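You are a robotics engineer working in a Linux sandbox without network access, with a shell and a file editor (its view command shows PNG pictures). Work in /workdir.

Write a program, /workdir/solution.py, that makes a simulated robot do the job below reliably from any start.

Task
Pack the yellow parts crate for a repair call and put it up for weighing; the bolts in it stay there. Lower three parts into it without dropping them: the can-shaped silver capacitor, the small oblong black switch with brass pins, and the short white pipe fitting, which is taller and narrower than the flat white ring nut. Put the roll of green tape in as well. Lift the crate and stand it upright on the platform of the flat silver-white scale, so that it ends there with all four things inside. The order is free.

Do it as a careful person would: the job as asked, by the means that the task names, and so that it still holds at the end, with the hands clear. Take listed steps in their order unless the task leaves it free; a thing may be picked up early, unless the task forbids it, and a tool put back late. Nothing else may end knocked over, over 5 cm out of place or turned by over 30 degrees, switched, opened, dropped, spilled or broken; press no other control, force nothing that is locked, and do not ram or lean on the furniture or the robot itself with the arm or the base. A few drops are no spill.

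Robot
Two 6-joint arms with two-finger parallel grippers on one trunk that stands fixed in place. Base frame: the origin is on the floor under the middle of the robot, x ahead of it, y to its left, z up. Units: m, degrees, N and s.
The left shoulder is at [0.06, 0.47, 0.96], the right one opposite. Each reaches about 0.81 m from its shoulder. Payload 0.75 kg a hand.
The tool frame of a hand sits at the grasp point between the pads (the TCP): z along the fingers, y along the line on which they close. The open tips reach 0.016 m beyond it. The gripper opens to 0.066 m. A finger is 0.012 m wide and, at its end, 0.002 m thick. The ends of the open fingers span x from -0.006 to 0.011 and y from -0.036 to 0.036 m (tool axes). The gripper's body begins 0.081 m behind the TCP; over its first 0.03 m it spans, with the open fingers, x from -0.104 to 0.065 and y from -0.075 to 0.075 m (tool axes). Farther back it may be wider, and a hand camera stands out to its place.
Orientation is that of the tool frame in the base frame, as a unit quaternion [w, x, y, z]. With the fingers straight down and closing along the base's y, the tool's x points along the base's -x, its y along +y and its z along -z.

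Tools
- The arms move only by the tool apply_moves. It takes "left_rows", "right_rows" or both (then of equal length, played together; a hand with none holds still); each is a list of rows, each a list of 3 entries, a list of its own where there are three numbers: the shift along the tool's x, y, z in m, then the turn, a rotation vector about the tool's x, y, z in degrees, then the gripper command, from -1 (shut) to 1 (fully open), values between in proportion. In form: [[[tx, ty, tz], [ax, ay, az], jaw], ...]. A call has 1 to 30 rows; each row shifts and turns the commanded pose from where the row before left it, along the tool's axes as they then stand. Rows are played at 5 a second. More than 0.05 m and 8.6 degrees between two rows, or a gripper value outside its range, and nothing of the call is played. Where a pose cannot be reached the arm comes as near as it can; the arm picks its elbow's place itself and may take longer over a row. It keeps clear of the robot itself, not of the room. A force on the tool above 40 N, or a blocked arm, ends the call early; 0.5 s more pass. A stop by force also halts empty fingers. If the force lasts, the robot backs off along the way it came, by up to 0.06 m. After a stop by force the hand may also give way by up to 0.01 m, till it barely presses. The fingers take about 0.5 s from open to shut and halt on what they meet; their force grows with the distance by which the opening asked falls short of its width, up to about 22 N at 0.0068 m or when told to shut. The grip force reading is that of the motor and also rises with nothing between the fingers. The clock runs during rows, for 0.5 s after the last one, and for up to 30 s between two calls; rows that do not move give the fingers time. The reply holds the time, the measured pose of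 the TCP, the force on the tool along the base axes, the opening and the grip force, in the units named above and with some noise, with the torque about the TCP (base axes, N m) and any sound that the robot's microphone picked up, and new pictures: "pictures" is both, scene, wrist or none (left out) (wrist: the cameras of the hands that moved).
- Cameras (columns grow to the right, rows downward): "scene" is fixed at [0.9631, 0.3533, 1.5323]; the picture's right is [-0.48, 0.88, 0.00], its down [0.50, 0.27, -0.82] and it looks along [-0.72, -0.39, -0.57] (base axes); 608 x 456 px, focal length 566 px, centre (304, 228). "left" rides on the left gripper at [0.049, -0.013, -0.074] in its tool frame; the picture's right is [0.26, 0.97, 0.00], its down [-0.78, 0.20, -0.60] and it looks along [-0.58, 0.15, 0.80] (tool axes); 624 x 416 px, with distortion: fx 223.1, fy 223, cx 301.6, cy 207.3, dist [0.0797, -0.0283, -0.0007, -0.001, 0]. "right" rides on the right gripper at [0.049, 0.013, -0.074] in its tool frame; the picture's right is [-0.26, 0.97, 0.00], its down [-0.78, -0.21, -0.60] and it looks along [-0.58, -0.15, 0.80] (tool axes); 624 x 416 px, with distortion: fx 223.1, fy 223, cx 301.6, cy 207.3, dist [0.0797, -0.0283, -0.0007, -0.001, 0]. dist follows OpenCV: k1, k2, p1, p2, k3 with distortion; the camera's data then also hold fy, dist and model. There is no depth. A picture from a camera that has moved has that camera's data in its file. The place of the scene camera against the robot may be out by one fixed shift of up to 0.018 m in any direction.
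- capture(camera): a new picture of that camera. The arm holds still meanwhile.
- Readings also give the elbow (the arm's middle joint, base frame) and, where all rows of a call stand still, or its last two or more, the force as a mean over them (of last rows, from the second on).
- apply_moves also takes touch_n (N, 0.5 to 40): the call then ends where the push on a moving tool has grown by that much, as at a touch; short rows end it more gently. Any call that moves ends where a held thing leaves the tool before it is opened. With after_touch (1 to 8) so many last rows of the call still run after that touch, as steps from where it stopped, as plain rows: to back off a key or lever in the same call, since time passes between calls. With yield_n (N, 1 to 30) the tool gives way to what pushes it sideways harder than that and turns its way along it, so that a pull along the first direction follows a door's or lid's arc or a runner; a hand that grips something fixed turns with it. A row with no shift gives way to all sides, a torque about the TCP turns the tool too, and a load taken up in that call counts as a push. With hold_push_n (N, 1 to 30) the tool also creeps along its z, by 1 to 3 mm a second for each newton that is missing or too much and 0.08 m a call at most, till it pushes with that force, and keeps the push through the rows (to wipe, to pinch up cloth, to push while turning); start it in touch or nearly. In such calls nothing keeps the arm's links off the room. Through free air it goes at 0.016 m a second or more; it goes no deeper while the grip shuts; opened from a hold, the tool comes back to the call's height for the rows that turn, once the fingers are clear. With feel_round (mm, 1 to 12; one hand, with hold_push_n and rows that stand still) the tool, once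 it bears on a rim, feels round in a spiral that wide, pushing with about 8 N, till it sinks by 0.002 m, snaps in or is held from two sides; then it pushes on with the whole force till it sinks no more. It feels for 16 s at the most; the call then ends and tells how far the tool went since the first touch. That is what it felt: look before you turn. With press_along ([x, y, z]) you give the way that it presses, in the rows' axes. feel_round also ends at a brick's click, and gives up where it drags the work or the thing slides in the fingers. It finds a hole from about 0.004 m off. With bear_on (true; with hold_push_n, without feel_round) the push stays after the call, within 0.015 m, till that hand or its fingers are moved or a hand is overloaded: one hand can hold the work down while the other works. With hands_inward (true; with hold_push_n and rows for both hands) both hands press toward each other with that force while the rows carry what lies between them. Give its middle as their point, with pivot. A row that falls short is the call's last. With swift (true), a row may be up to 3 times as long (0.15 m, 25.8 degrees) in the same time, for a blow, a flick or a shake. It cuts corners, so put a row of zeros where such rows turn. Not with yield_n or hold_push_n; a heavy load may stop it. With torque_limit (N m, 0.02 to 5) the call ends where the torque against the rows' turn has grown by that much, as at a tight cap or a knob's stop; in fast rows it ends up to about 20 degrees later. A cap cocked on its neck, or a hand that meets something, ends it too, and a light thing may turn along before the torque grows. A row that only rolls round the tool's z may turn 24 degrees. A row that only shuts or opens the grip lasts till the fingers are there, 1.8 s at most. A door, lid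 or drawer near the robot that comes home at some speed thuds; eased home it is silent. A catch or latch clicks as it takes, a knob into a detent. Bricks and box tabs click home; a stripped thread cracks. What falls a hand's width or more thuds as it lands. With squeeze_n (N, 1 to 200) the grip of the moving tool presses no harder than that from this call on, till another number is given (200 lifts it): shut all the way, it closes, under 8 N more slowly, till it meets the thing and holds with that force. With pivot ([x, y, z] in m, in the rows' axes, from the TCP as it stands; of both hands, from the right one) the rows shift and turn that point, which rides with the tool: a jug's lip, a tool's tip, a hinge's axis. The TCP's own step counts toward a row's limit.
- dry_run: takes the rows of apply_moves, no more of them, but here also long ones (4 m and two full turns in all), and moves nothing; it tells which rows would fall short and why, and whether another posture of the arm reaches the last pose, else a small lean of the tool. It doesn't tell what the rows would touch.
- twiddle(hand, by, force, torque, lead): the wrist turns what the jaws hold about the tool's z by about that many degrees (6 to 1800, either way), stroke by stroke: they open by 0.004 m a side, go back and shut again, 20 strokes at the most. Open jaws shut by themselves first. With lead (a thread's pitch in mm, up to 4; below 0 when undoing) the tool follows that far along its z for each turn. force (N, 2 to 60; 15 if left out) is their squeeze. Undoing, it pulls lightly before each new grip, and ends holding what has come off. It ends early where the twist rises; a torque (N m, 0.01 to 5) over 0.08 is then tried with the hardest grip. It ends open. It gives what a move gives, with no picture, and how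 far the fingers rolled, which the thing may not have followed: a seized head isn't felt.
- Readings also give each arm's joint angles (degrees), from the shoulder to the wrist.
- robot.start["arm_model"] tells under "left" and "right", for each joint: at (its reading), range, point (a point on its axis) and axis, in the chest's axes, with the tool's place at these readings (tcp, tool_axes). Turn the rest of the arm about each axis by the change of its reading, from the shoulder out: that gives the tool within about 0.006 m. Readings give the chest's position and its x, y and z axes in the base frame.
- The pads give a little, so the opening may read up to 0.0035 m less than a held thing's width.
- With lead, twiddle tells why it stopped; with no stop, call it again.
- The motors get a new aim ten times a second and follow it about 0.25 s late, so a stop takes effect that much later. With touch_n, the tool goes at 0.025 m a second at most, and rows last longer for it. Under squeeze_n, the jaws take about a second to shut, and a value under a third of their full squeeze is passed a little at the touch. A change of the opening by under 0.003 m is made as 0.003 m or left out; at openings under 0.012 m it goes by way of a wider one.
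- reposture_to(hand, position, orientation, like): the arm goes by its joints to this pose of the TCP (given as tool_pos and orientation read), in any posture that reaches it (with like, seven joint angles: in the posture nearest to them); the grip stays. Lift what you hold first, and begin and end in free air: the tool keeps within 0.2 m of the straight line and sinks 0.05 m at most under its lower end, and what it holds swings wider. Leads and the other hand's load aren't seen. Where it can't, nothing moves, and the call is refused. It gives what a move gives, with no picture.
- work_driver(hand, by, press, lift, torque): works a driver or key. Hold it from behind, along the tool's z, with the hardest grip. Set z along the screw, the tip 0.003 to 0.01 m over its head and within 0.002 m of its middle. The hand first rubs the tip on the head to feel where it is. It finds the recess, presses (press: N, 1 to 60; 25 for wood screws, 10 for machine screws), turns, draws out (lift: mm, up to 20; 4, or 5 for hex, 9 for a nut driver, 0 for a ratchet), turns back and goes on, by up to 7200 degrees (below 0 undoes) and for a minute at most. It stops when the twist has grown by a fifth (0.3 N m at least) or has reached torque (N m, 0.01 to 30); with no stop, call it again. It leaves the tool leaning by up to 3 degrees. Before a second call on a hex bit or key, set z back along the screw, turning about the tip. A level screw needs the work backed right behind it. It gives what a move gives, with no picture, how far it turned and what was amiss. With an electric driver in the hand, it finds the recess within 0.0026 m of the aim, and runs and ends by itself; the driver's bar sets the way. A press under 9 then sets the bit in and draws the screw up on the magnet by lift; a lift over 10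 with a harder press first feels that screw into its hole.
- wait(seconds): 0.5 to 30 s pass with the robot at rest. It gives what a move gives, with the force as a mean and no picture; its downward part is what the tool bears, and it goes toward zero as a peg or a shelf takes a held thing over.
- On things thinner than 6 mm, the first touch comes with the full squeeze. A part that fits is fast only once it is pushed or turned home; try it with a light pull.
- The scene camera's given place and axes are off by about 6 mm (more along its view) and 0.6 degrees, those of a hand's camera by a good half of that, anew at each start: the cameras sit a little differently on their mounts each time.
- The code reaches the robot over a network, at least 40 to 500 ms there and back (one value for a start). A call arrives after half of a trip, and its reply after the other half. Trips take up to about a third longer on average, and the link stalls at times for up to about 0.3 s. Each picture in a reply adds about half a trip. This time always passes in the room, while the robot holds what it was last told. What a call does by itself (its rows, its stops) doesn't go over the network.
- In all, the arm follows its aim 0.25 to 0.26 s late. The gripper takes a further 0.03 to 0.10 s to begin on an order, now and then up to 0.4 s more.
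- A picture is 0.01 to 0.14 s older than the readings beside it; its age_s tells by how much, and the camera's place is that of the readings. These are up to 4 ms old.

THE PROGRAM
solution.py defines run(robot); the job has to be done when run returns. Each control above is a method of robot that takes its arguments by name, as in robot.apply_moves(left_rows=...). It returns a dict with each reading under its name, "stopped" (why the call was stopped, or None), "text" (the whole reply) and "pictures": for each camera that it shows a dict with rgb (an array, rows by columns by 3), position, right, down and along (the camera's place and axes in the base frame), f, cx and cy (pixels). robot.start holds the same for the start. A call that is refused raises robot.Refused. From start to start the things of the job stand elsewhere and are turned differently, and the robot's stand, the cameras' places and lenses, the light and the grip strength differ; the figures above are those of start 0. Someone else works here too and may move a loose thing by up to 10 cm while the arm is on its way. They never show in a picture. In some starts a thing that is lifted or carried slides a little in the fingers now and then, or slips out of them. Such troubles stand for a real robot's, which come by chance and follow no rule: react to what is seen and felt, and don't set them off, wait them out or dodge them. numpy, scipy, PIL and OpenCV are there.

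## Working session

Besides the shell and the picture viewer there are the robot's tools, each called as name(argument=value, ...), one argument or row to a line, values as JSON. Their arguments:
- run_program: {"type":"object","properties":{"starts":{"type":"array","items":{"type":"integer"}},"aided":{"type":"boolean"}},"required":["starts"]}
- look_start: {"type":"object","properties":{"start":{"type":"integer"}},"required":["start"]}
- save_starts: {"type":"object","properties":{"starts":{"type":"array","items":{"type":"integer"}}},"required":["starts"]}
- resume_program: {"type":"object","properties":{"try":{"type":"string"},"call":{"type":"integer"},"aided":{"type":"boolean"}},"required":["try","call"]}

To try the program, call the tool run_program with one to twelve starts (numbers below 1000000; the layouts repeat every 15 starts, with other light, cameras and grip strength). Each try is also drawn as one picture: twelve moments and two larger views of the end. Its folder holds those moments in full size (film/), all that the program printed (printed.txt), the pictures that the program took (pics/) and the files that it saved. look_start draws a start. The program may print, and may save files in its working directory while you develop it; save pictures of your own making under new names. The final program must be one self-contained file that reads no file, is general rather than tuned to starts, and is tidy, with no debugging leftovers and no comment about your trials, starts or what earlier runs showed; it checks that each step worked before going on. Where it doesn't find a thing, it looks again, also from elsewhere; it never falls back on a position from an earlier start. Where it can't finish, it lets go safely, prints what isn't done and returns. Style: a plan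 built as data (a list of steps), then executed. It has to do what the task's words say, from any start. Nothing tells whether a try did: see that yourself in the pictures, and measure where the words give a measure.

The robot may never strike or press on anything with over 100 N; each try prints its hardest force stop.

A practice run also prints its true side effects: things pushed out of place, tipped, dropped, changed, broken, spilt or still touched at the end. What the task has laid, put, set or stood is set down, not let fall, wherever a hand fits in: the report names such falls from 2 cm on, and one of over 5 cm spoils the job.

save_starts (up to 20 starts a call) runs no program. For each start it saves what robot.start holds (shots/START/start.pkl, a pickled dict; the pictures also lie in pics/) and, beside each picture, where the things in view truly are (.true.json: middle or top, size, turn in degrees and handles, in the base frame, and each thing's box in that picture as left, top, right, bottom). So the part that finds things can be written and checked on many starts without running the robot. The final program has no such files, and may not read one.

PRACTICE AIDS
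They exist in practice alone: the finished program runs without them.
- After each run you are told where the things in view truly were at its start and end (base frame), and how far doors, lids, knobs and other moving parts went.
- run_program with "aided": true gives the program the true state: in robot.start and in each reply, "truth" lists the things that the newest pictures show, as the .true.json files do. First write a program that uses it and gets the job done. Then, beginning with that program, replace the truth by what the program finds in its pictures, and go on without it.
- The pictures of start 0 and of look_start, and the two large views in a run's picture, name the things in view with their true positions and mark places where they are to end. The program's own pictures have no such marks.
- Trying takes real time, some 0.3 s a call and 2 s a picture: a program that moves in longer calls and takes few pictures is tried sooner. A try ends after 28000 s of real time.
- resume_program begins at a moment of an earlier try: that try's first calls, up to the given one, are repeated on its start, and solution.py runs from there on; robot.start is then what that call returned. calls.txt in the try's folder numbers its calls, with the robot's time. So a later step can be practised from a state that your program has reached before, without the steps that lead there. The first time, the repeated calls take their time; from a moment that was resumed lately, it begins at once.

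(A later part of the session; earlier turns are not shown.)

```bash
cd /workdir && wc -l src/*.py && cat src/00_head.py src/05_shapes.py
```

```text
  182 src/00_head.py
  201 src/05_shapes.py
  243 src/10_view.py
  201 src/20_arm.py
  199 src/30_plan.py
  482 src/40_job.py
   56 src/90_run.py
 1564 total
"""Pack the yellow parts crate and stand it on the scale.

Things are found by matching their known shapes in the pictures.  Every grasp and every set-down is
aimed with the hand's own camera, because the joint readings are some degrees off.  Lengths are in
metres, angles in degrees, and a pose is a 4 x 4 matrix.
"""
from contextlib import suppress
from copy import copy
from dataclasses import dataclass, field, replace

import cv2
import numpy as np
from scipy.spatial import ConvexHull
from scipy.spatial.transform import Rotation

BENCH_Z = 0.86


# ---------------------------------------------------------------------------------------------
# Geometry
# ---------------------------------------------------------------------------------------------

def frame(position=(0, 0, 0), rotation=np.eye(3)):
    """A pose, or a stack of them."""
    pose = np.zeros(np.broadcast_shapes(np.shape(position)[:-1], np.shape(rotation)[:-2]) + (4, 4))
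    pose[..., :3, :3], pose[..., :3, 3], pose[..., 3, 3] = rotation, position, 1
    return pose


def spin(x=0.0, y=0.0, z=0.0):
    """The rotation matrix of a rotation vector in degrees, or a stack of them."""
    return Rotation.from_rotvec(np.stack(np.broadcast_arrays(x, y, z), -1), degrees=True).as_matrix()


def turn_of(rotation):
    return Rotation.from_matrix(rotation[:3, :3]).as_rotvec(degrees=True)


def inverse(pose):
    return frame(-pose[:3, :3].T @ pose[:3, 3], pose[:3, :3].T)


def carry(pose, points):
    """Points given in the frame of a pose, or of each in a stack, in outer axes."""
    if pose.ndim == 3:
        return points @ pose[:, :3, :3].transpose(0, 2, 1) + pose[:, None, :3, 3]
    return np.asarray(points) @ pose[:3, :3].T + pose[:3, 3]


def shifted(pose, by):
    return frame(by) @ pose


def nudged(pose, change):
    """The pose moved by change[:3] and turned about its own origin by change[3:], in outer axes."""
    return frame(pose[..., :3, 3] + change[..., :3], spin(*change[..., 3:].T) @ pose[..., :3, :3])


def difference(pose, reference):
    """The change that nudges the reference onto the pose."""
    return np.r_[pose[:3, 3] - reference[:3, 3], turn_of(pose[:3, :3] @ reference[:3, :3].T)]


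def between(start, end, share):
    return nudged(start, share * difference(end, start))


def standing(x, y, yaw=0.0, z=BENCH_Z):
    return frame((x, y, z), spin(z=yaw))


def yaw_of(pose):
    return float(np.degrees(np.arctan2(pose[1, 0], pose[0, 0])))


def around(pose, radius):
    return pose[0, 3] - radius, pose[0, 3] + radius, pose[1, 3] - radius, pose[1, 3] + radius


def apart(one, other):
    return np.linalg.norm(one[:3, 3] - other[:3, 3])


def tilt_of(pose):
    return np.degrees(np.arccos(min(pose[2, 2], 1)))


def wrapped(angle, period=360.0):
    return (angle + period / 2) % period - period / 2


def unit(vectors):
    return vectors / (np.linalg.norm(vectors, axis=-1, keepdims=True) + 1e-12)


def box(xs, ys, zs):
    return np.array([(x, y, z) for x in xs for y in ys for z in zs])


def circle(radius, z, count=32, centre=(0, 0)):
    angle = np.linspace(0, 2 * np.pi, count, endpoint=False)
    return np.c_[centre[0] + radius * np.cos(angle), centre[1] + radius * np.sin(angle), np.full(count, z)]


def rounded(half_x, half_y, radius, z, per_corner=4):
    """The outline of a level rectangle with round corners."""
    points = []
    for k, (sx, sy) in enumerate(((1, 1), (-1, 1), (-1, -1), (1, -1))):
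        for angle in np.radians(90 * k + np.linspace(0, 90, per_corner)):
            points.append((sx * (half_x - radius) + radius * np.cos(angle),
                           sy * (half_y - radius) + radius * np.sin(angle), z))
    return np.array(points)


class Solid:
    """The convex hull of some points, with samples along its edges."""

    def __init__(self, *points, spacing=0.003):
        hull = ConvexHull(np.vstack(points))
        self.corners = hull.points[hull.vertices]
        self.planes = np.unique(hull.equations.round(6), axis=0)
        samples = []
        for face, (corners, neighbours) in enumerate(zip(hull.simplices, hull.neighbors)):
            for k, other in enumerate(neighbours):
                one, two = hull.equations[face, :3], hull.equations[other, :3]
                if other > face and one @ two < 0.9999:
                    a, b = hull.points[np.delete(corners, k)]
                    count = int(np.ceil(np.linalg.norm(b - a) / spacing))
                    samples += [(a + (b - a) * (i + 0.5) / count, unit(b - a), one, two) for i in range(count)]
        self.points, self.tangents, self.faces_a, self.faces_b = np.array(samples).transpose(1, 0, 2)

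    def outline(self, eye):
        """The edge samples on the outline seen from the eye, and the outward direction at each."""
        sight = self.points - eye
        seen = np.sum(self.faces_a * sight, 1) * np.sum(self.faces_b * sight, 1) < 0
        outward = unit(np.cross(self.tangents[seen], sight[seen]))
        outward *= np.sign(np.sum(outward * (self.faces_a + self.faces_b)[seen], 1))[:, None]
        return self.points[seen], outward

    def crossing(self, eye, rays):
        """Where each ray from the eye enters the solid, in ray lengths; infinite if it misses."""
        slope = rays @ self.planes[:, :3].T
        slope[np.abs(slope) < 1e-12] = 1e-12
        at = -(self.planes[:, :3] @ eye + self.planes[:, 3]) / slope
        enter = np.where(slope < 0, at, 0).max(1)
        leave = np.where(slope > 0, at, np.inf).min(1)
        return np.where(enter < leave, enter, np.inf)


def outline_of(solids, eye):
    """The outline of several solids together: points and outward directions."""
    points, outward = map(np.vstack, zip(*(solid.outline(eye) for solid in solids)))
    free = np.ones(len(points), bool)
    for solid in solids:
        free &= np.isinf(solid.crossing(eye, points + 0.0005 * outward - eye))
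    return points[free], outward[free]


@dataclass
class Block:
    """An upright box with round corners that stands on the origin of its pose."""
    pose: np.ndarray
    size: tuple   # half its x, half its y, its height
    radius: float = 0.0

    def blind(self):
        return Solid(rounded(*self.size[:2], self.radius, 0), rounded(*self.size[:2], self.radius, self.size[2]),
                     spacing=1), self.pose

    def gaps(self, points):
        """How far the points lie beside the block, and how far over or under it; below 0 within."""
        local = cv2.transform(points.reshape(-1, 1, 3).astype(np.float32, copy=False), inverse(self.pose)[:3])
        x, y, z = (part.reshape(points.shape[:-1]) for part in cv2.split(local))
        x, y = np.abs(x) - (self.size[0] - self.radius), np.abs(y) - (self.size[1] - self.radius)
        return corner_distance(x, y) - self.radius, np.abs(z - self.size[2] / 2) - self.size[2] / 2

    def distance(self, points):
        return corner_distance(*self.gaps(points))


def corner_distance(a, b):
    return np.sqrt(np.maximum(a, 0) ** 2 + np.maximum(b, 0) ** 2) + np.minimum(np.maximum(a, b), 0)


# ---------------------------------------------------------------------------------------------
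# What the things look like
# ---------------------------------------------------------------------------------------------

YELLOW, GREEN, LIGHT, DARK = range(4)


def tones_of(rgb):
    """How yellow, green, light and dark each pixel is; a difference of 1 is a clear contrast."""
    red, green, blue = np.moveaxis(np.maximum(rgb, 0), -1, 0)
    return np.dstack([(np.minimum(red, 1.15 * green) - blue) / 50,
                      (green - np.maximum(red, blue)) / 30,
                      np.log(np.minimum(np.minimum(red, green), blue) + 40) / 0.3,
                      np.log(np.maximum(np.maximum(red, green), blue) + 10) / -0.3]).astype(np.float32)


@dataclass
class Outline:
    """The outline of solids.  The tone falls toward the outside (sign 1) or may go either way (0)."""
    solids: list
    tone: int
    sign: int = 1
    hidden_by: tuple = ()

    def seen_from(self, eye):
        points, outward = outline_of(self.solids, eye)
        for solid in self.hidden_by:
            seen = solid.crossing(eye, points - eye) > 1
            points, outward = points[seen], outward[seen]
        return points, outward


@dataclass
class Rim:
    """A circular edge on a top face.  The tone falls (sign 1) or rises (-1) outward, or either (0)."""
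    radius: float
    z: float
    tone: int
    sign: int = 1
    centre: tuple = (0, 0)

    def seen_from(self, eye):
        points = circle(self.radius, self.z, int(2100 * self.radius), self.centre)
        radial = points - [*self.centre, self.z]
        outward = unit(np.cross(np.cross([0, 0, 1], radial), points - eye))
        return points, outward * np.sign(np.sum(outward * radial, 1))[:, None]


@dataclass
class Mark:
    """Most of the high points show more of the tone, by the step, than the lowest share of the low ones."""
    tone: int
    high: np.ndarray
    low: np.ndarray
    step: float
    share: float = 0.5


@dataclass
class Grip:
    """Where the pads go in the thing's frame, the width they meet there and the opening to come with."""
    point: tuple
    width: float
    opening: float

    @property
    def release(self):
        return min(self.width + 0.016, self.opening)


@dataclass(eq=False)
class Shape:
    """A thing in one way of lying.  Its frame has the origin on the support under its middle, z up."""
    size: tuple            # half its x, half its y, its height
    radius: float          # of its corners, seen from above
    edges: list
    marks: list = field(default_factory=list)
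    grips: list = field(default_factory=list)
    yaw_range: float = 360
    tippy: bool = False

    def __post_init__(self):
        self.hull = Solid(*(rounded(*self.size[:2], self.radius, z, 5) for z in (0, self.size[2])), spacing=0.012)
        self.round = self.radius == self.size[0] == self.size[1]

    def block(self, pose):
        return Block(pose, self.size, self.radius)

    def turned_like(self, pose, other):
        """The same as the pose for this shape, but with a yaw as near as may be to the other's."""
        turn = yaw_of(inverse(pose) @ other)
        return pose @ frame(rotation=spin(z=turn if self.round else 180 * round(turn / 180)))

    def shift_between(self, one, other):
        """How far any part of the shape lies off between two poses."""
        return np.linalg.norm(carry(self.turned_like(one, other), self.hull.corners)
                              - carry(other, self.hull.corners), axis=1).max()

    def seen_from(self, eye):
        """Samples of the edges: points, outward directions, tones and signs."""
        parts = [(*edge.seen_from(eye), edge) for edge in self.edges]
        return (np.vstack([points for points, _, _ in parts]), np.vstack([outward for _, outward, _ in parts]),
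                np.concatenate([[edge.tone] * len(points) for points, _, edge in parts]).astype(int),
                np.concatenate([[edge.sign] * len(points) for points, _, edge in parts]))


def patch(half_x, half_y, z, centre=(0, 0), count=5):
    xs, ys = np.meshgrid(np.linspace(-half_x, half_x, count), np.linspace(-half_y, half_y, count))
    return np.c_[centre[0] + xs.ravel(), centre[1] + ys.ravel(), np.full(xs.size, z)]


def disc(radius, y, z):
    """A circle round an axis that runs along y at height z."""
    return circle(radius, y, 24)[:, [0, 2, 1]] + [0, 0, z]


def crate_shape():
    """Its y runs from the low end wall to the high one."""
    top, foot = rounded(0.0748, 0.1172, 0.006, 0.1243), rounded(0.0723, 0.1148, 0.006, 0.001)
    solids = [Solid(foot, foot + (top - foot) * 0.535), Solid(top[top[:, 1] > 0], foot[foot[:, 1] > 0])]
    for side in (1, -1):
        solids.append(Solid(top[top[:, 0] * side > 0], foot[foot[:, 0] * side > 0],
                            [(side * 0.064, -0.1172, 0.1243), (side * 0.061, -0.1148, 0.001)]))
    return Shape((0.075, 0.1175, 0.125), 0.006, [Outline(solids, YELLOW)])


def scale_shape():
    """Its display and its tare button are at the -y end."""
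    plate = Solid(rounded(0.0845, 0.1095, 0.018, 0.018, 6), rounded(0.0845, 0.1095, 0.018, 0.0165, 6))
    button = (0.055, -0.086)
    return Shape((0.085, 0.11, 0.018), 0.018, [Outline([plate], LIGHT, 0), Rim(0.009, 0.02, DARK, 1, button)],
                 [Mark(DARK, circle(0.006, 0.02, 12, button), circle(0.016, 0.018, 12, button), 0.15)])


def tape_shapes():
    roll, top = Solid(circle(0.031, 0), circle(0.031, 0.019)), circle(0.0255, 0.019, 16)
    flat = Shape((0.031, 0.031, 0.019), 0.031,
                 [Outline([roll], GREEN), Rim(0.031, 0.019, GREEN), Rim(0.0202, 0.019, GREEN, -1)],
                 [Mark(GREEN, top, circle(0.04, 0.019, 16), 0.7), Mark(GREEN, top, circle(0.014, 0.019, 8), 0.7)],
                 [Grip((0, side * 0.0235, 0.013), 0.013, 0.036) for side in (1, -1)], yaw_range=0)
    wheel = Solid(disc(0.031, -0.0095, 0.031), disc(0.031, 0.0095, 0.031))
    on_edge = Shape((0.031, 0.0095, 0.062), 0.002, [Outline([wheel], GREEN)],
                    [Mark(GREEN, patch(0.012, 0.005, 0.06), patch(0.05, 0.05, 0.03, count=2), 0.7)],
                    [Grip((0, 0, 0.048), 0.019, 0.05)], yaw_range=180)
    return [flat, on_edge]


def fitting_shapes():
    shapes = []
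    for outer, bore in ((0.034, 0.0234), (0.030, 0.0243)):
        top = circle((outer + bore) / 2, 0.042, 16)
        shapes.append(Shape((0.034, 0.034, 0.042), 0.034, [Rim(outer, 0.042, LIGHT), Rim(bore, 0.042, LIGHT, -1)],
                            [Mark(LIGHT, top, circle(0.043, 0.042, 16), 1.0)],
                            [Grip((0, side * (outer + bore) / 2, 0.032), outer - bore, 0.04) for side in (1, -1)],
                            yaw_range=0))
    tube = [Solid(disc(0.030, -0.021, 0.030), disc(0.030, 0.021, 0.034)),
            Solid(disc(0.034, 0.016, 0.034), disc(0.034, 0.021, 0.034))]
    return shapes + [Shape((0.034, 0.022, 0.068), 0.002, [Outline(tube, LIGHT)],
                           [Mark(LIGHT, patch(0.012, 0.014, 0.06), patch(0.055, 0.045, 0.03, count=2), 0.8)],
                           [Grip((0, 0, 0.051), 0.042, 0.066)])]


def capacitor_shapes():
    can = [Solid(circle(0.0187, 0), circle(0.0187, 0.087)), Solid(circle(0.0195, 0.086), circle(0.0195, 0.087))]
    cups = [Solid(circle(0.0044, 0.087, 12, (x, 0)), circle(0.0044, 0.088, 12, (x, 0))) for x in (0.0078, -0.0078)]
    lid = box((-0.005, 0, 0.005), (-0.011, 0.011), [0.087])
    upright = Shape((0.0195, 0.0195, 0.099), 0.0195,
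                    [Outline(can, LIGHT, 0), Rim(0.0156, 0.087, LIGHT), Outline(cups, DARK)],
                    [Mark(DARK, patch(0.0015, 0.0015, 0.088, (x, 0), 3), lid, 1.0) for x in (0.0078, -0.0078)],
                    [Grip((0, 0, 0.072), 0.038, 0.066)], yaw_range=180, tippy=True)
    log = Solid(*(disc(0.019, x, 0.019)[:, [1, 0, 2]] for x in (-0.0435, 0.0435)))
    lying = Shape((0.055, 0.0195, 0.039), 0.002, [Outline([log], LIGHT, 0)],
                  [Mark(LIGHT, patch(0.035, 0.005, 0.037), patch(0.035, 0.03, 0.019, count=2), 0.4)],
                  [Grip((0, 0, 0.016), 0.038, 0.066)], yaw_range=180)
    return [upright, lying]


def switch_shapes():
    body = Solid(*(rounded(0.032 - inset, 0.013 - inset, max(0.0055 - inset, 0.0008), z) for inset, z in (
        (0.0055, 0), (0.0016, 0.0016), (0, 0.0055), (0, 0.0205), (0.0016, 0.0244), (0.0055, 0.026))))
    pins = [Solid(box((0.0325, 0.043), (y - 0.003, y + 0.003), (0.0125, 0.0135))) for y in (0.006, -0.006)]
    shapes = []
    for side in (-1, 1):
        port = Solid(*(disc(radius, side * y, 0.013) + [0.009, 0, 0]
                       for radius, y in ((0.013, 0.012), (0.013, 0.016), (0.003, 0.0197))))
        shapes.append(Shape((0.043, 0.018, 0.026), 0.008,
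                            [Outline([body, port], DARK), Outline(pins, YELLOW, hidden_by=(body,))],
                            grips=[Grip((-0.013, 0, 0.013), 0.026, 0.056)]))
    return shapes


CRATE, SCALE = crate_shape(), scale_shape()
SHAPES = {"tape": tape_shapes(), "fitting": fitting_shapes(),
          "capacitor": capacitor_shapes(), "switch": switch_shapes()}   # the usual way of lying comes first
CRATE_WALLS = [((0, 0.1145, 0), (0.075, 0.003, 0.125)), ((0, 0.111, 0.11), (0.075, 0.0065, 0.015)),
               ((0, -0.115, 0), (0.075, 0.0025, 0.068)),
               *(((side * 0.0725, 0, 0), (0.0025, 0.1175, 0.125)) for side in (1, -1)),
               *(((side * 0.069, -0.115, 0), (0.006, 0.0025, 0.125)) for side in (1, -1))]
FLOOR_Z, BOLTS_Z = 0.004, 0.013   # the top of the crate's floor and of the bolts on it
```

```bash
cd /workdir && cat src/10_view.py
```

```text
# ---------------------------------------------------------------------------------------------
# Finding shapes in pictures
# ---------------------------------------------------------------------------------------------

HALF_TURN = frame(rotation=spin(z=180))
# How loosely a pose is known: three shifts and three turns.
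FIXED, RESTING, LEVEL = np.zeros(6), (0.006, 0.006, 0, 0, 0, 3), (0.02, 0.02, 0, 0, 0, 15)
HELD, TUMBLED = (0.004, 0.004, 0.004, 6, 6, 6), (0.01, 0.01, 0.008, 8, 8, 10)
SWAYING = (0.008, 0.008, 0.002, 5, 5, 5)
# How far a fit looks for the edges in each of its rounds, in pixels.
CLOSELY, WIDELY = (6, 4, 3, 3), (24, 16, 10, 6, 4, 3)


def sample(image, pixels):
    """The image's values at an array of pixels of two dimensions; 0 outside it."""
    pixels = np.clip(pixels, -1e4, 1e4).astype(np.float32)
    return cv2.remap(image, pixels[..., 0], pixels[..., 1], cv2.INTER_LINEAR)


def camera_pose(picture):
    axes = np.c_[picture["right"], picture["down"], picture["along"]]
    return frame(picture["position"], Rotation.from_matrix(axes).as_matrix())


@dataclass
class Match:
    """A shape fitted to a picture."""
    shape: Shape
    pose: np.ndarray
    correction: tuple = (0,) * 6   # the change to the camera's pose that goes with it
    support: float = 0.0           # the share of the visible edge samples that lie on an edge in the picture
    visible: float = 0.0           # the share of the edge samples that are in sight
    marked: bool = False           # whether the shape's marks show

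    def good(self, support=0.6, visible=0.5):
        return self.marked and self.support >= support and self.visible >= visible

    @property
    def quality(self):
        return self.marked + self.support * self.visible ** 0.5


class View:
    """One picture without its lens distortion.

    `error` is how far the camera is known to be from its given pose (three shifts, three turns about
    the pivot); it is shared with later pictures of that camera.  `doubt` is how wrong that may still be.
    `askew` is how the camera sits on its mount, in its own axes.
    """

    def __init__(self, picture, pivot, error, doubt, askew=np.eye(4)):
        self.given, self.given_pivot = camera_pose(picture) @ askew, frame(pivot)
        self.error, self.doubt = error, np.array(doubt, float)
        self.correct(np.zeros(6))
        self.f, self.centre = picture["f"], np.array([picture["cx"], picture["cy"]]) - 0.5
        self.rgb = picture["rgb"].astype(np.float32)
        self.clear = np.ones(self.rgb.shape[:2], np.float32)
        self.blinds = []
        if "dist" in picture:
            wanted = np.array([[self.f, 0, self.centre[0]], [0, self.f, self.centre[1]], [0, 0, 1]])
            lens = wanted.copy()
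            lens[1, 1] = picture["fy"]
            maps = cv2.initUndistortRectifyMap(lens, np.array(picture["dist"]), None, wanted,
                                               self.clear.shape[::-1], cv2.CV_32FC1)
            self.rgb = cv2.remap(self.rgb, *maps, cv2.INTER_CUBIC, borderMode=cv2.BORDER_REPLICATE)
            self.clear = cv2.remap(self.clear, *maps, cv2.INTER_NEAREST)
        self.tones = tones_of(cv2.GaussianBlur(self.rgb, (0, 0), 0.6))

    def correct(self, change):
        self.error += change
        pivot = nudged(self.given_pivot, self.error)
        self.pose, self.pivot = pivot @ inverse(self.given_pivot) @ self.given, pivot[:3, 3]

    def pixels(self, points, pose=np.eye(4)):
        """Where points, given in the frame of the pose, lie in the picture."""
        seen = carry(inverse(self.pose) @ pose, points)
        return self.centre + self.f * seen[..., :2] / np.maximum(seen[..., 2:], 1e-4)

    def rays(self, pixels):
        flat = (np.asarray(pixels, float) - self.centre) / self.f
        return np.concatenate([flat, np.ones_like(flat[..., :1])], -1) @ self.pose[:3, :3].T

    def on_level(self, pixels, z):
        """The points at height z that these pixels show."""
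        rays = self.rays(pixels)
        return self.pose[:3, 3] + rays * ((z - self.pose[2, 3]) / np.minimum(rays[..., 2:], -1e-3))

    def eye_in(self, pose):
        return carry(inverse(pose), self.pose[:3, 3])

    def silhouette(self, solids, pose):
        """Roughly the pixels that show these solids."""
        height, width = self.clear.shape
        coarse = np.dstack(np.meshgrid(np.arange(1, width, 3), np.arange(1, height, 3)))
        rays = self.rays(coarse).reshape(-1, 3) @ pose[:3, :3]
        hit = np.any([np.isfinite(solid.crossing(self.eye_in(pose), rays)) for solid in solids], 0)
        return cv2.resize(hit.reshape(coarse.shape[:2]).astype(np.uint8), (width, height), interpolation=cv2.INTER_NEAREST)

    def cover(self, solids, pose, margin):
        """Leave out the pixels that show these solids, and a margin round them."""
        self.clear[cv2.dilate(self.silhouette(solids, pose), np.ones((2 * margin + 1,) * 2, np.uint8)) > 0] = 0

    def behind(self, blinds):
        """The same view, with these solids, each with its pose, hiding what lies behind them."""
        view = copy(self)
        view.blinds = self.blinds + blinds
        return view

    def in_sight(self, points, pose):
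        """Which points lie in the clear part of the picture and not behind one of the blinds."""
        seen = sample(self.clear, self.pixels(points, pose)[None])[0] > 0.99
        for solid, place in self.blinds:
            eye = self.eye_in(place)
            seen &= solid.crossing(eye, carry(inverse(place) @ pose, points) - eye) > 1
        return seen

    def normals(self, points, outward, pose):
        """The edges' outward normals in the picture."""
        pixels = self.pixels(points, pose)
        along = unit(self.pixels(points + 1e-4 * unit(np.cross(outward, points - self.eye_in(pose))), pose) - pixels)
        normals = along[:, ::-1] * [1, -1]
        return normals * np.sign(np.sum(normals * (self.pixels(points + 1e-4 * outward, pose) - pixels), 1))[:, None]

    def marks_show(self, shape, pose):
        for mark in shape.marks:
            high, low = (sample(self.tones, self.pixels(points, pose)[None])[0, self.in_sight(points, pose), mark.tone]
                         for points in (mark.high, mark.low))
            if not len(high) or not len(low) or np.median(high) - np.quantile(low, mark.share) < mark.step:
                return False
        return True

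    def measure(self, shape, pose, reach):
        """Look for the shape's edges within so many pixels of where the pose puts them.

        Gives the edge points that were found, their pixels and normals, how many were in sight and
        how many there are.
        """
        points, outward, tones, signs = shape.seen_from(self.eye_in(pose))
        pixels, normals = self.pixels(points, pose), self.normals(points, outward, pose)
        offsets = np.arange(-reach - 2.0, reach + 3.0)
        lines = pixels[:, None] + normals[:, None] * offsets[:, None]
        across = (normals[:, ::-1] * [1, -1])[:, None]
        rows = np.arange(len(points))
        values = sum(sample(self.tones, lines + k * across) for k in (-1, 0, 1))[rows, :, tones] / 3
        clear = sample(self.clear, lines) > 0.99
        drop = (values[:, :-2] - values[:, 2:]) * (clear[:, :-2] & clear[:, 2:])
        drop = np.where(signs[:, None] == 0, np.abs(drop), drop * signs[:, None])
        best = 1 + np.argmax(drop[:, 1:-1] * (1 - 0.4 * (offsets[2:-2] / reach) ** 2), 1)
        before, peak, after = (drop[rows, best + k] for k in (-1, 0, 1))
        offset = offsets[best + 1] + np.clip((before - after) / 2 / np.minimum(before - 2 * peak + after, -1e-4), -1, 1)
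        visible = self.in_sight(points, pose) & clear[:, reach + 1:reach + 4].all(1)
        targets = pixels + normals * offset[:, None]
        sideways = (sample(self.tones, targets[:, None] + across) - sample(self.tones, targets[:, None] - across))
        found = visible & (peak > 0.2) & (np.abs(sideways[rows, 0, tones]) < 0.6 * peak)
        return points[found], targets[found], normals[found], int(visible.sum()), len(points)

    def fit(self, shape, pose, looseness, reaches=CLOSELY):
        """Move the shape (by about `looseness`) and the camera (by about its doubt) till the edges agree."""
        spread, state, pivot = np.r_[self.doubt, looseness], np.zeros(12), frame(self.pivot)

        def apparent():
            change = state * spread
            return pivot @ inverse(nudged(pivot, change[:6])) @ nudged(pose, change[6:])

        for reach in reaches:
            points, targets, normals, visible, total = self.measure(shape, apparent(), reach)
            noise = max(0.7, reach / 5)
            for _ in range(3 if len(points) > 5 else 0):
                now = apparent()
                pixels, world = self.pixels(points, now), carry(now, points)
                misses = np.sum((pixels - targets) * normals, 1)
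                slope = np.c_[self.f * normals, -np.sum((pixels - self.centre) * normals, 1)] @ self.pose[:3, :3].T
                slope /= ((world - self.pose[:3, 3]) @ self.pose[:3, 2])[:, None]
                jacobian = spread * np.c_[-slope, -np.radians(np.cross(world - self.pivot, slope)),
                                          slope, np.radians(np.cross(world - now[:3, 3], slope))]
                weights = min(1, 40 / len(points)) / (noise ** 2 + misses ** 2)
                state -= np.linalg.solve(jacobian.T @ (jacobian * weights[:, None]) + np.eye(12),
                                         jacobian.T @ (weights * misses) + state)
        now, change = apparent(), state * spread
        misses = np.sum((self.pixels(points, now) - targets) * normals, 1)
        tolerance = max(1.2, 0.001 * self.f / np.linalg.norm(self.eye_in(now)))
        return Match(shape, nudged(pose, change[6:]), change[:6], np.sum(np.abs(misses) < tolerance) / max(visible, 1),
                     visible / total, self.marks_show(shape, now))

    def search(self, shape, area, z, looseness=LEVEL, count=12):
        """Matches of the shape, standing at height z anywhere in the area (x from, to, y from, to)."""
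        extent = max(shape.size[:2])
        step = 0.006 if extent > 0.06 else 0.003
        yaws = np.arange(0, max(shape.yaw_range, 1), 6 if extent > 0.06 else 15)
        slopes = {}
        guesses = []
        xs, ys = np.arange(area[0], area[1], step), np.arange(area[2], area[3], step)
        for tile_xs in np.array_split(xs, 1 + int(np.ptp(xs) / 0.125)):
            for tile_ys in np.array_split(ys, 1 + int(np.ptp(ys) / 0.125)):
                spots = np.stack(np.meshgrid(tile_xs, tile_ys, [z]), -1).reshape(-1, 3)
                if extent < 0.06:
                    spots = spots[self.in_sight(spots + [0, 0, shape.size[2]], np.eye(4))]
                if len(spots):
                    middle = spots.mean(0)
                    blur = max(1, round(0.6 * step * self.f / np.linalg.norm(middle - self.pose[:3, 3])))
                    if blur not in slopes:
                        slopes[blur] = self.slopes(blur)
                    for yaw in yaws:
                        scores = self.agreement(shape, frame(middle, spin(z=yaw)), spots - middle, slopes[blur])
                        guesses.append((scores.max(), *spots[scores.argmax()], yaw))
        chosen = []
        for _, x, y, _, yaw in sorted(guesses, reverse=True):
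            if len(chosen) < count and all(np.hypot(x - u, y - v) > extent / 2 or abs(wrapped(yaw - w)) > 100
                                           for u, v, w in chosen):
                chosen.append((x, y, yaw))
        matches = [self.fit(shape, standing(x, y, yaw, z), looseness) for x, y, yaw in chosen]
        if matches and shape.yaw_range == 360:
            matches.append(self.fit(shape, max(matches, key=lambda match: match.quality).pose @ HALF_TURN, looseness))
        return matches

    def slopes(self, blur):
        """The direction in which each tone falls, shortened where it hardly does; indexed tone, row, column."""
        smooth = cv2.GaussianBlur(self.tones, (0, 0), blur)
        falls = -np.stack(np.gradient(smooth, axis=(1, 0)), -1) * blur
        falls *= (self.clear[..., None] / (np.linalg.norm(falls, axis=-1) + 0.08))[..., None]
        return np.pad(np.moveaxis(falls, 2, 0), ((0, 0), (1, 1), (1, 1), (0, 0)))

    def agreement(self, shape, pose, shifts, slopes):
        """How well the shape's edges run along the picture's, for each shift of the pose."""
        points, outward, tones, signs = shape.seen_from(self.eye_in(pose))
        points, outward, tones, signs = (part[::max(1, len(signs) // 48)] for part in (points, outward, tones, signs))
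        pixels = self.pixels(carry(pose, points) + shifts[:, None]) + 1.5
        pixels = np.clip(pixels, 0, np.array(slopes.shape[2:0:-1]) - 1).astype(int)
        along = np.einsum("spi,pi->sp", slopes[tones, pixels[..., 1], pixels[..., 0]], self.normals(points, outward, pose))
        return np.mean(np.where(signs == 0, along ** 2, signs * along * np.abs(along)), 1)


def best_of(matches, support=0.55, visible=0.5):
    good = [match for match in matches if match and match.good(support, visible)]
    return max(good, key=lambda match: match.quality, default=None)


def best_match(view, shapes, area, levels=(BENCH_Z,), support=0.55, visible=0.5, looseness=LEVEL):
    """The best good match of one of the shapes in the area, or None."""
    return best_of([match for shape in shapes for z in levels for match in view.search(shape, area, z, looseness)],
                   support, visible)
```

```bash
cd /workdir && cat src/20_arm.py
```

```text
# ---------------------------------------------------------------------------------------------
# The arms
# ---------------------------------------------------------------------------------------------

FULL_GAP, EMPTY_GAP = 0.066, 0.002
PAD = frame((0.0035, 0, 0.01))          # the point that grips, in the tool's frame
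FINGER = [((-0.001, 0.0087), (0, 0.0015), 0.016), ((-0.0135, 0.0161), (0.0033, 0.0169), -0.02),   # sections: x, y, z
          ((-0.025, 0.024), (0.005, 0.032), -0.05), ((-0.025, 0.024), (0.006, 0.03), -0.081)]
UPPER_ARM, FOREARM, WRIST = 0.3059, 0.3, 0.1997
PLAY = np.array([0.18, 1.05, 0.35])     # by so much waist, shoulder and elbow trail their command either way
SAG = np.array([0.0, -0.6, 0.0])        # and by so much the command has to bear their weight
POINTING_DOWN = np.diag([-1.0, 1.0, -1.0])
HAND_BODY = [box((-0.02, 0.005), (-0.075, 0.075), (-0.081, -0.105)), box((0.005, 0.03), (-0.075, 0.075), (-0.081, -0.1)),
             box((0.03, 0.067), (-0.028, 0.028), (-0.073, -0.1)), box((-0.04, 0.04), (-0.04, 0.04), (-0.135, -0.23)),
             *([(x, y, z) for x, z in profile for y in (-0.025, 0.025)] for profile in (
                 ((-0.02, -0.098), (-0.04, -0.098), (-0.064, -0.122), (-0.02, -0.135)),
                 ((-0.064, -0.122), (-0.103, -0.102), (-0.114, -0.124), (-0.075, -0.145))))]


class Trouble(Exception):
    """A step did not go as planned."""


class Lost(Trouble):
    """A thing is not to be seen from anywhere."""


def fingers(gap, sections=FINGER, spacing=0.011):
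    return [Solid(*(box(xs, side * (gap / 2 + np.array(ys)), [z]) for xs, ys, z in sections), spacing=spacing)
            for side in (1, -1)]


def points_of(solids):
    return np.vstack([np.vstack([solid.corners, solid.points]) for solid in solids])


BODY_POINTS = points_of(Solid(corners, spacing=0.011) for corners in HAND_BODY)


def hand_points(gap):
    return np.vstack([points_of(fingers(gap)), BODY_POINTS])


def tool_axes(yaw=0.0, forward=0.0, aside=0.0):
    """Fingers down and closing along y, then tipped toward +y and toward +x, then turned by the yaw."""
    return spin(z=yaw) @ spin(y=np.negative(forward)) @ spin(x=aside) @ POINTING_DOWN


class Arm:
    """One arm: its readings, how far they are off, and what it holds."""

    def __init__(self, name, start):
        self.name, self.side = name, 1 if name == "left" else -1
        self.shoulder = np.array([0.06, 0.47 * self.side, 0.96])
        self.rest = frame((0.3, 0.42 * self.side, 1.1), tool_axes())
        self.error, self.play = np.zeros(6), np.zeros(3)
        self.opening = self.release = FULL_GAP
        self.load = None   # a Match in the tool's frame
        self.note(start)
        self.askew = self.mounting(start["pictures"][name])

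    def mounting(self, picture):
        """How the camera sits askew on the hand, told from where the fingertips show."""
        roots = fingers(self.gap, [((-0.015, 0.0175), (0.002, 0.018), -0.019), FINGER[2]])
        tips = Shape((0.02, 0.05, 0.02), 0, [Outline(fingers(self.gap, FINGER[:2], 0.0012), DARK, hidden_by=roots)])
        view = View(picture, self.read[:3, 3], np.zeros(6), FIXED)
        match = view.fit(tips, self.read, (0.0035, 0.0035, 0.0035, 0.35, 0.35, 0.35), (30, *WIDELY))
        trace('mount', match, self.read, view)
        return inverse(view.pose) @ self.read @ inverse(match.pose) @ view.pose if match.good() else np.eye(4)

    def note(self, reply):
        rotation = Rotation.from_quat(np.roll(reply[f"{self.name}_orientation"], -1))
        self.read = frame(reply[f"{self.name}_tool_pos"], rotation.as_matrix())
        self.gap, self.elbow = reply[f"{self.name}_finger_gap"], np.array(reply[f"{self.name}_elbow"])

    @property
    def pose(self):
        return nudged(self.read, self.error)

    @property
    def jaw(self):
        return 2 * self.opening / FULL_GAP - 1

    def points(self):
        """The hand and what it holds, in the tool's frame."""
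        held = [carry(self.load.pose, points_of([self.load.shape.hull]))] if self.load else []
        return np.vstack([hand_points(self.gap), *held])

    def blinds(self):
        """Rough solids for the upper arm, the forearm and the hand."""
        girth, wrist = box(*[(-0.035, 0.035)] * 3), carry(self.pose, (0, 0, -WRIST))
        limbs = [Solid(self.elbow + girth, end + girth, spacing=1) for end in (self.shoulder, wrist)]
        return [*((limb, np.eye(4)) for limb in limbs), (Solid(self.points(), spacing=1), self.pose)]

    def joints(self, poses):
        """The angles of waist, shoulder and elbow for tool poses as read, and the wrist's distance."""
        x, y, z = np.moveaxis(poses[..., :3, 3] - WRIST * poses[..., :3, 2] - self.shoulder, -1, 0)
        distance = np.sqrt(x ** 2 + y ** 2 + z ** 2)
        bend = np.arccos(np.minimum(distance / (UPPER_ARM + FOREARM), 1))
        return np.degrees([np.arctan2(y, x), np.arctan2(np.hypot(x, y), z) - bend, 2 * bend]), distance

    def overreach(self, poses):
        """How far the poses lie beyond what the arm reaches, in metres; below 0 within."""
        poses = nudged(poses, -self.error)
        (waist, shoulder, elbow), distance = self.joints(poses)
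        forearm = spin(z=waist) @ spin(y=shoulder + elbow)
        wrist = np.swapaxes(forearm, -1, -2) @ poses[..., :3, :3]
        pitch = np.degrees(np.arccos(np.clip(wrist[..., 2, 2], -1, 1)))
        roll = np.degrees(np.arctan2(wrist[..., 2, 1], -wrist[..., 2, 0]))
        return np.max([distance - 0.598, 0.24 - distance, (pitch - 122) * 0.002, (12 - pitch) * 0.002,
                       (np.abs(roll) - 160) * 0.002], 0)

    def command_for(self, pose):
        """The command under which the arm, with its joints' friction and sag, comes to read this pose."""
        (waist, shoulder, _), _ = self.joints(pose)
        axis, lag = spin(z=waist)[:, 1], SAG + self.play
        elbow = self.shoulder + spin(*axis * shoulder)[:, 2] * UPPER_ARM
        for point, turn in ((elbow, axis * lag[2]), (self.shoulder, axis * lag[1]), (self.shoulder, (0, 0, lag[0]))):
            pose = frame(point, spin(*turn)) @ frame(-point) @ pose
        return pose

    def rows(self, poses):
        rows, command, angles = [], self.command_for(self.read), self.joints(self.read)[0]
        for pose in poses:
            pose = nudged(pose, -self.error)
            change = self.joints(pose)[0] - angles
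            moving = np.abs(change) > 0.05
            angles, self.play = angles + change * moving, np.where(moving, PLAY * np.sign(change), self.play)
            step = inverse(command) @ self.command_for(pose)
            shift, turn = step[:3, 3], turn_of(step)
            shift, turn = (part * min(1, most / (np.linalg.norm(part) + 1e-9)) for part, most in ((shift, 0.049), (turn, 8.5)))
            command = command @ frame(shift, spin(*turn))
            rows.append([shift.tolist(), turn.tolist(), self.jaw])
        return rows


class Body:
    """The robot's two arms and its cameras."""

    def __init__(self, robot):
        self.robot = robot
        self.arms = [Arm(name, robot.start) for name in ("left", "right")]
        self.scene_error = np.zeros(6)

    def play(self, rows):
        try:
            reply = self.robot.apply_moves(**{f"{arm.name}_rows": rows[arm] for arm in rows}, pictures="none")
        except self.robot.Refused as refusal:
            raise Trouble(str(refusal)) from refusal
        for arm in self.arms:
            arm.note(reply)
        if reply["stopped"]:
            for arm in rows:
                arm.play = np.zeros(3)
            raise Trouble(reply["stopped"])
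        if any(arm.load and arm.gap < EMPTY_GAP for arm in rows):
            raise Trouble("the fingers are empty")

    def pause(self):
        reply = self.robot.wait(seconds=1)
        for arm in self.arms:
            arm.note(reply)

    def follow(self, paths, stride=0.028):
        """Take each arm through its poses, all in step, by at most a stride in a row."""
        fine = {arm: [arm.pose] for arm in paths}
        for goals in zip(*paths.values()):
            legs = [difference(goal, fine[arm][-1]) for arm, goal in zip(paths, goals)]
            count = int(np.ceil(max(max(np.linalg.norm(leg[:3]) / stride, np.linalg.norm(leg[3:]) / 5.5, 0.5)
                                    for leg in legs)))
            for arm, leg in zip(paths, legs):
                fine[arm] += [nudged(fine[arm][-1], leg * k / count) for k in range(1, count + 1)]
        for first in range(1, max(map(len, fine.values())), 30):
            self.play({arm: arm.rows(fine[arm][first:first + 30]) for arm in paths})

    def settle(self, goals, tolerance=0.002):
        """Make up what the soft joints left undone."""
        for _ in range(3):
            misses = {arm: np.linalg.norm(difference(goal, arm.pose)[:3]) for arm, goal in goals.items()}
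            if max(misses.values()) > tolerance:
                self.follow({arm: [goal] for arm, goal in goals.items() if misses[arm] > tolerance}, 0.01)
        if max(misses.values()) > 0.012:
            raise Trouble("the hand does not get where it should")

    def grip(self, arms, opening):
        for arm in arms:
            arm.opening = opening
        self.play({arm: [[[0, 0, 0], [0, 0, 0], arm.jaw]] for arm in arms})

    def look(self, arm, doubt=(0.004, 0.004, 0.004, 1, 1, 1)):
        picture = self.robot.capture(camera=arm.name)["pictures"][arm.name]
        view = View(picture, arm.read[:3, 3], arm.error, doubt, arm.askew)
        view.cover(fingers(arm.gap), arm.pose, 4)
        return view

    def overlook(self, doubt=FIXED):
        picture = self.robot.capture(camera="scene")["pictures"]["scene"]
        view = View(picture, picture["position"], self.scene_error, doubt)
        return view.behind([blind for arm in self.arms for blind in arm.blinds()])
```

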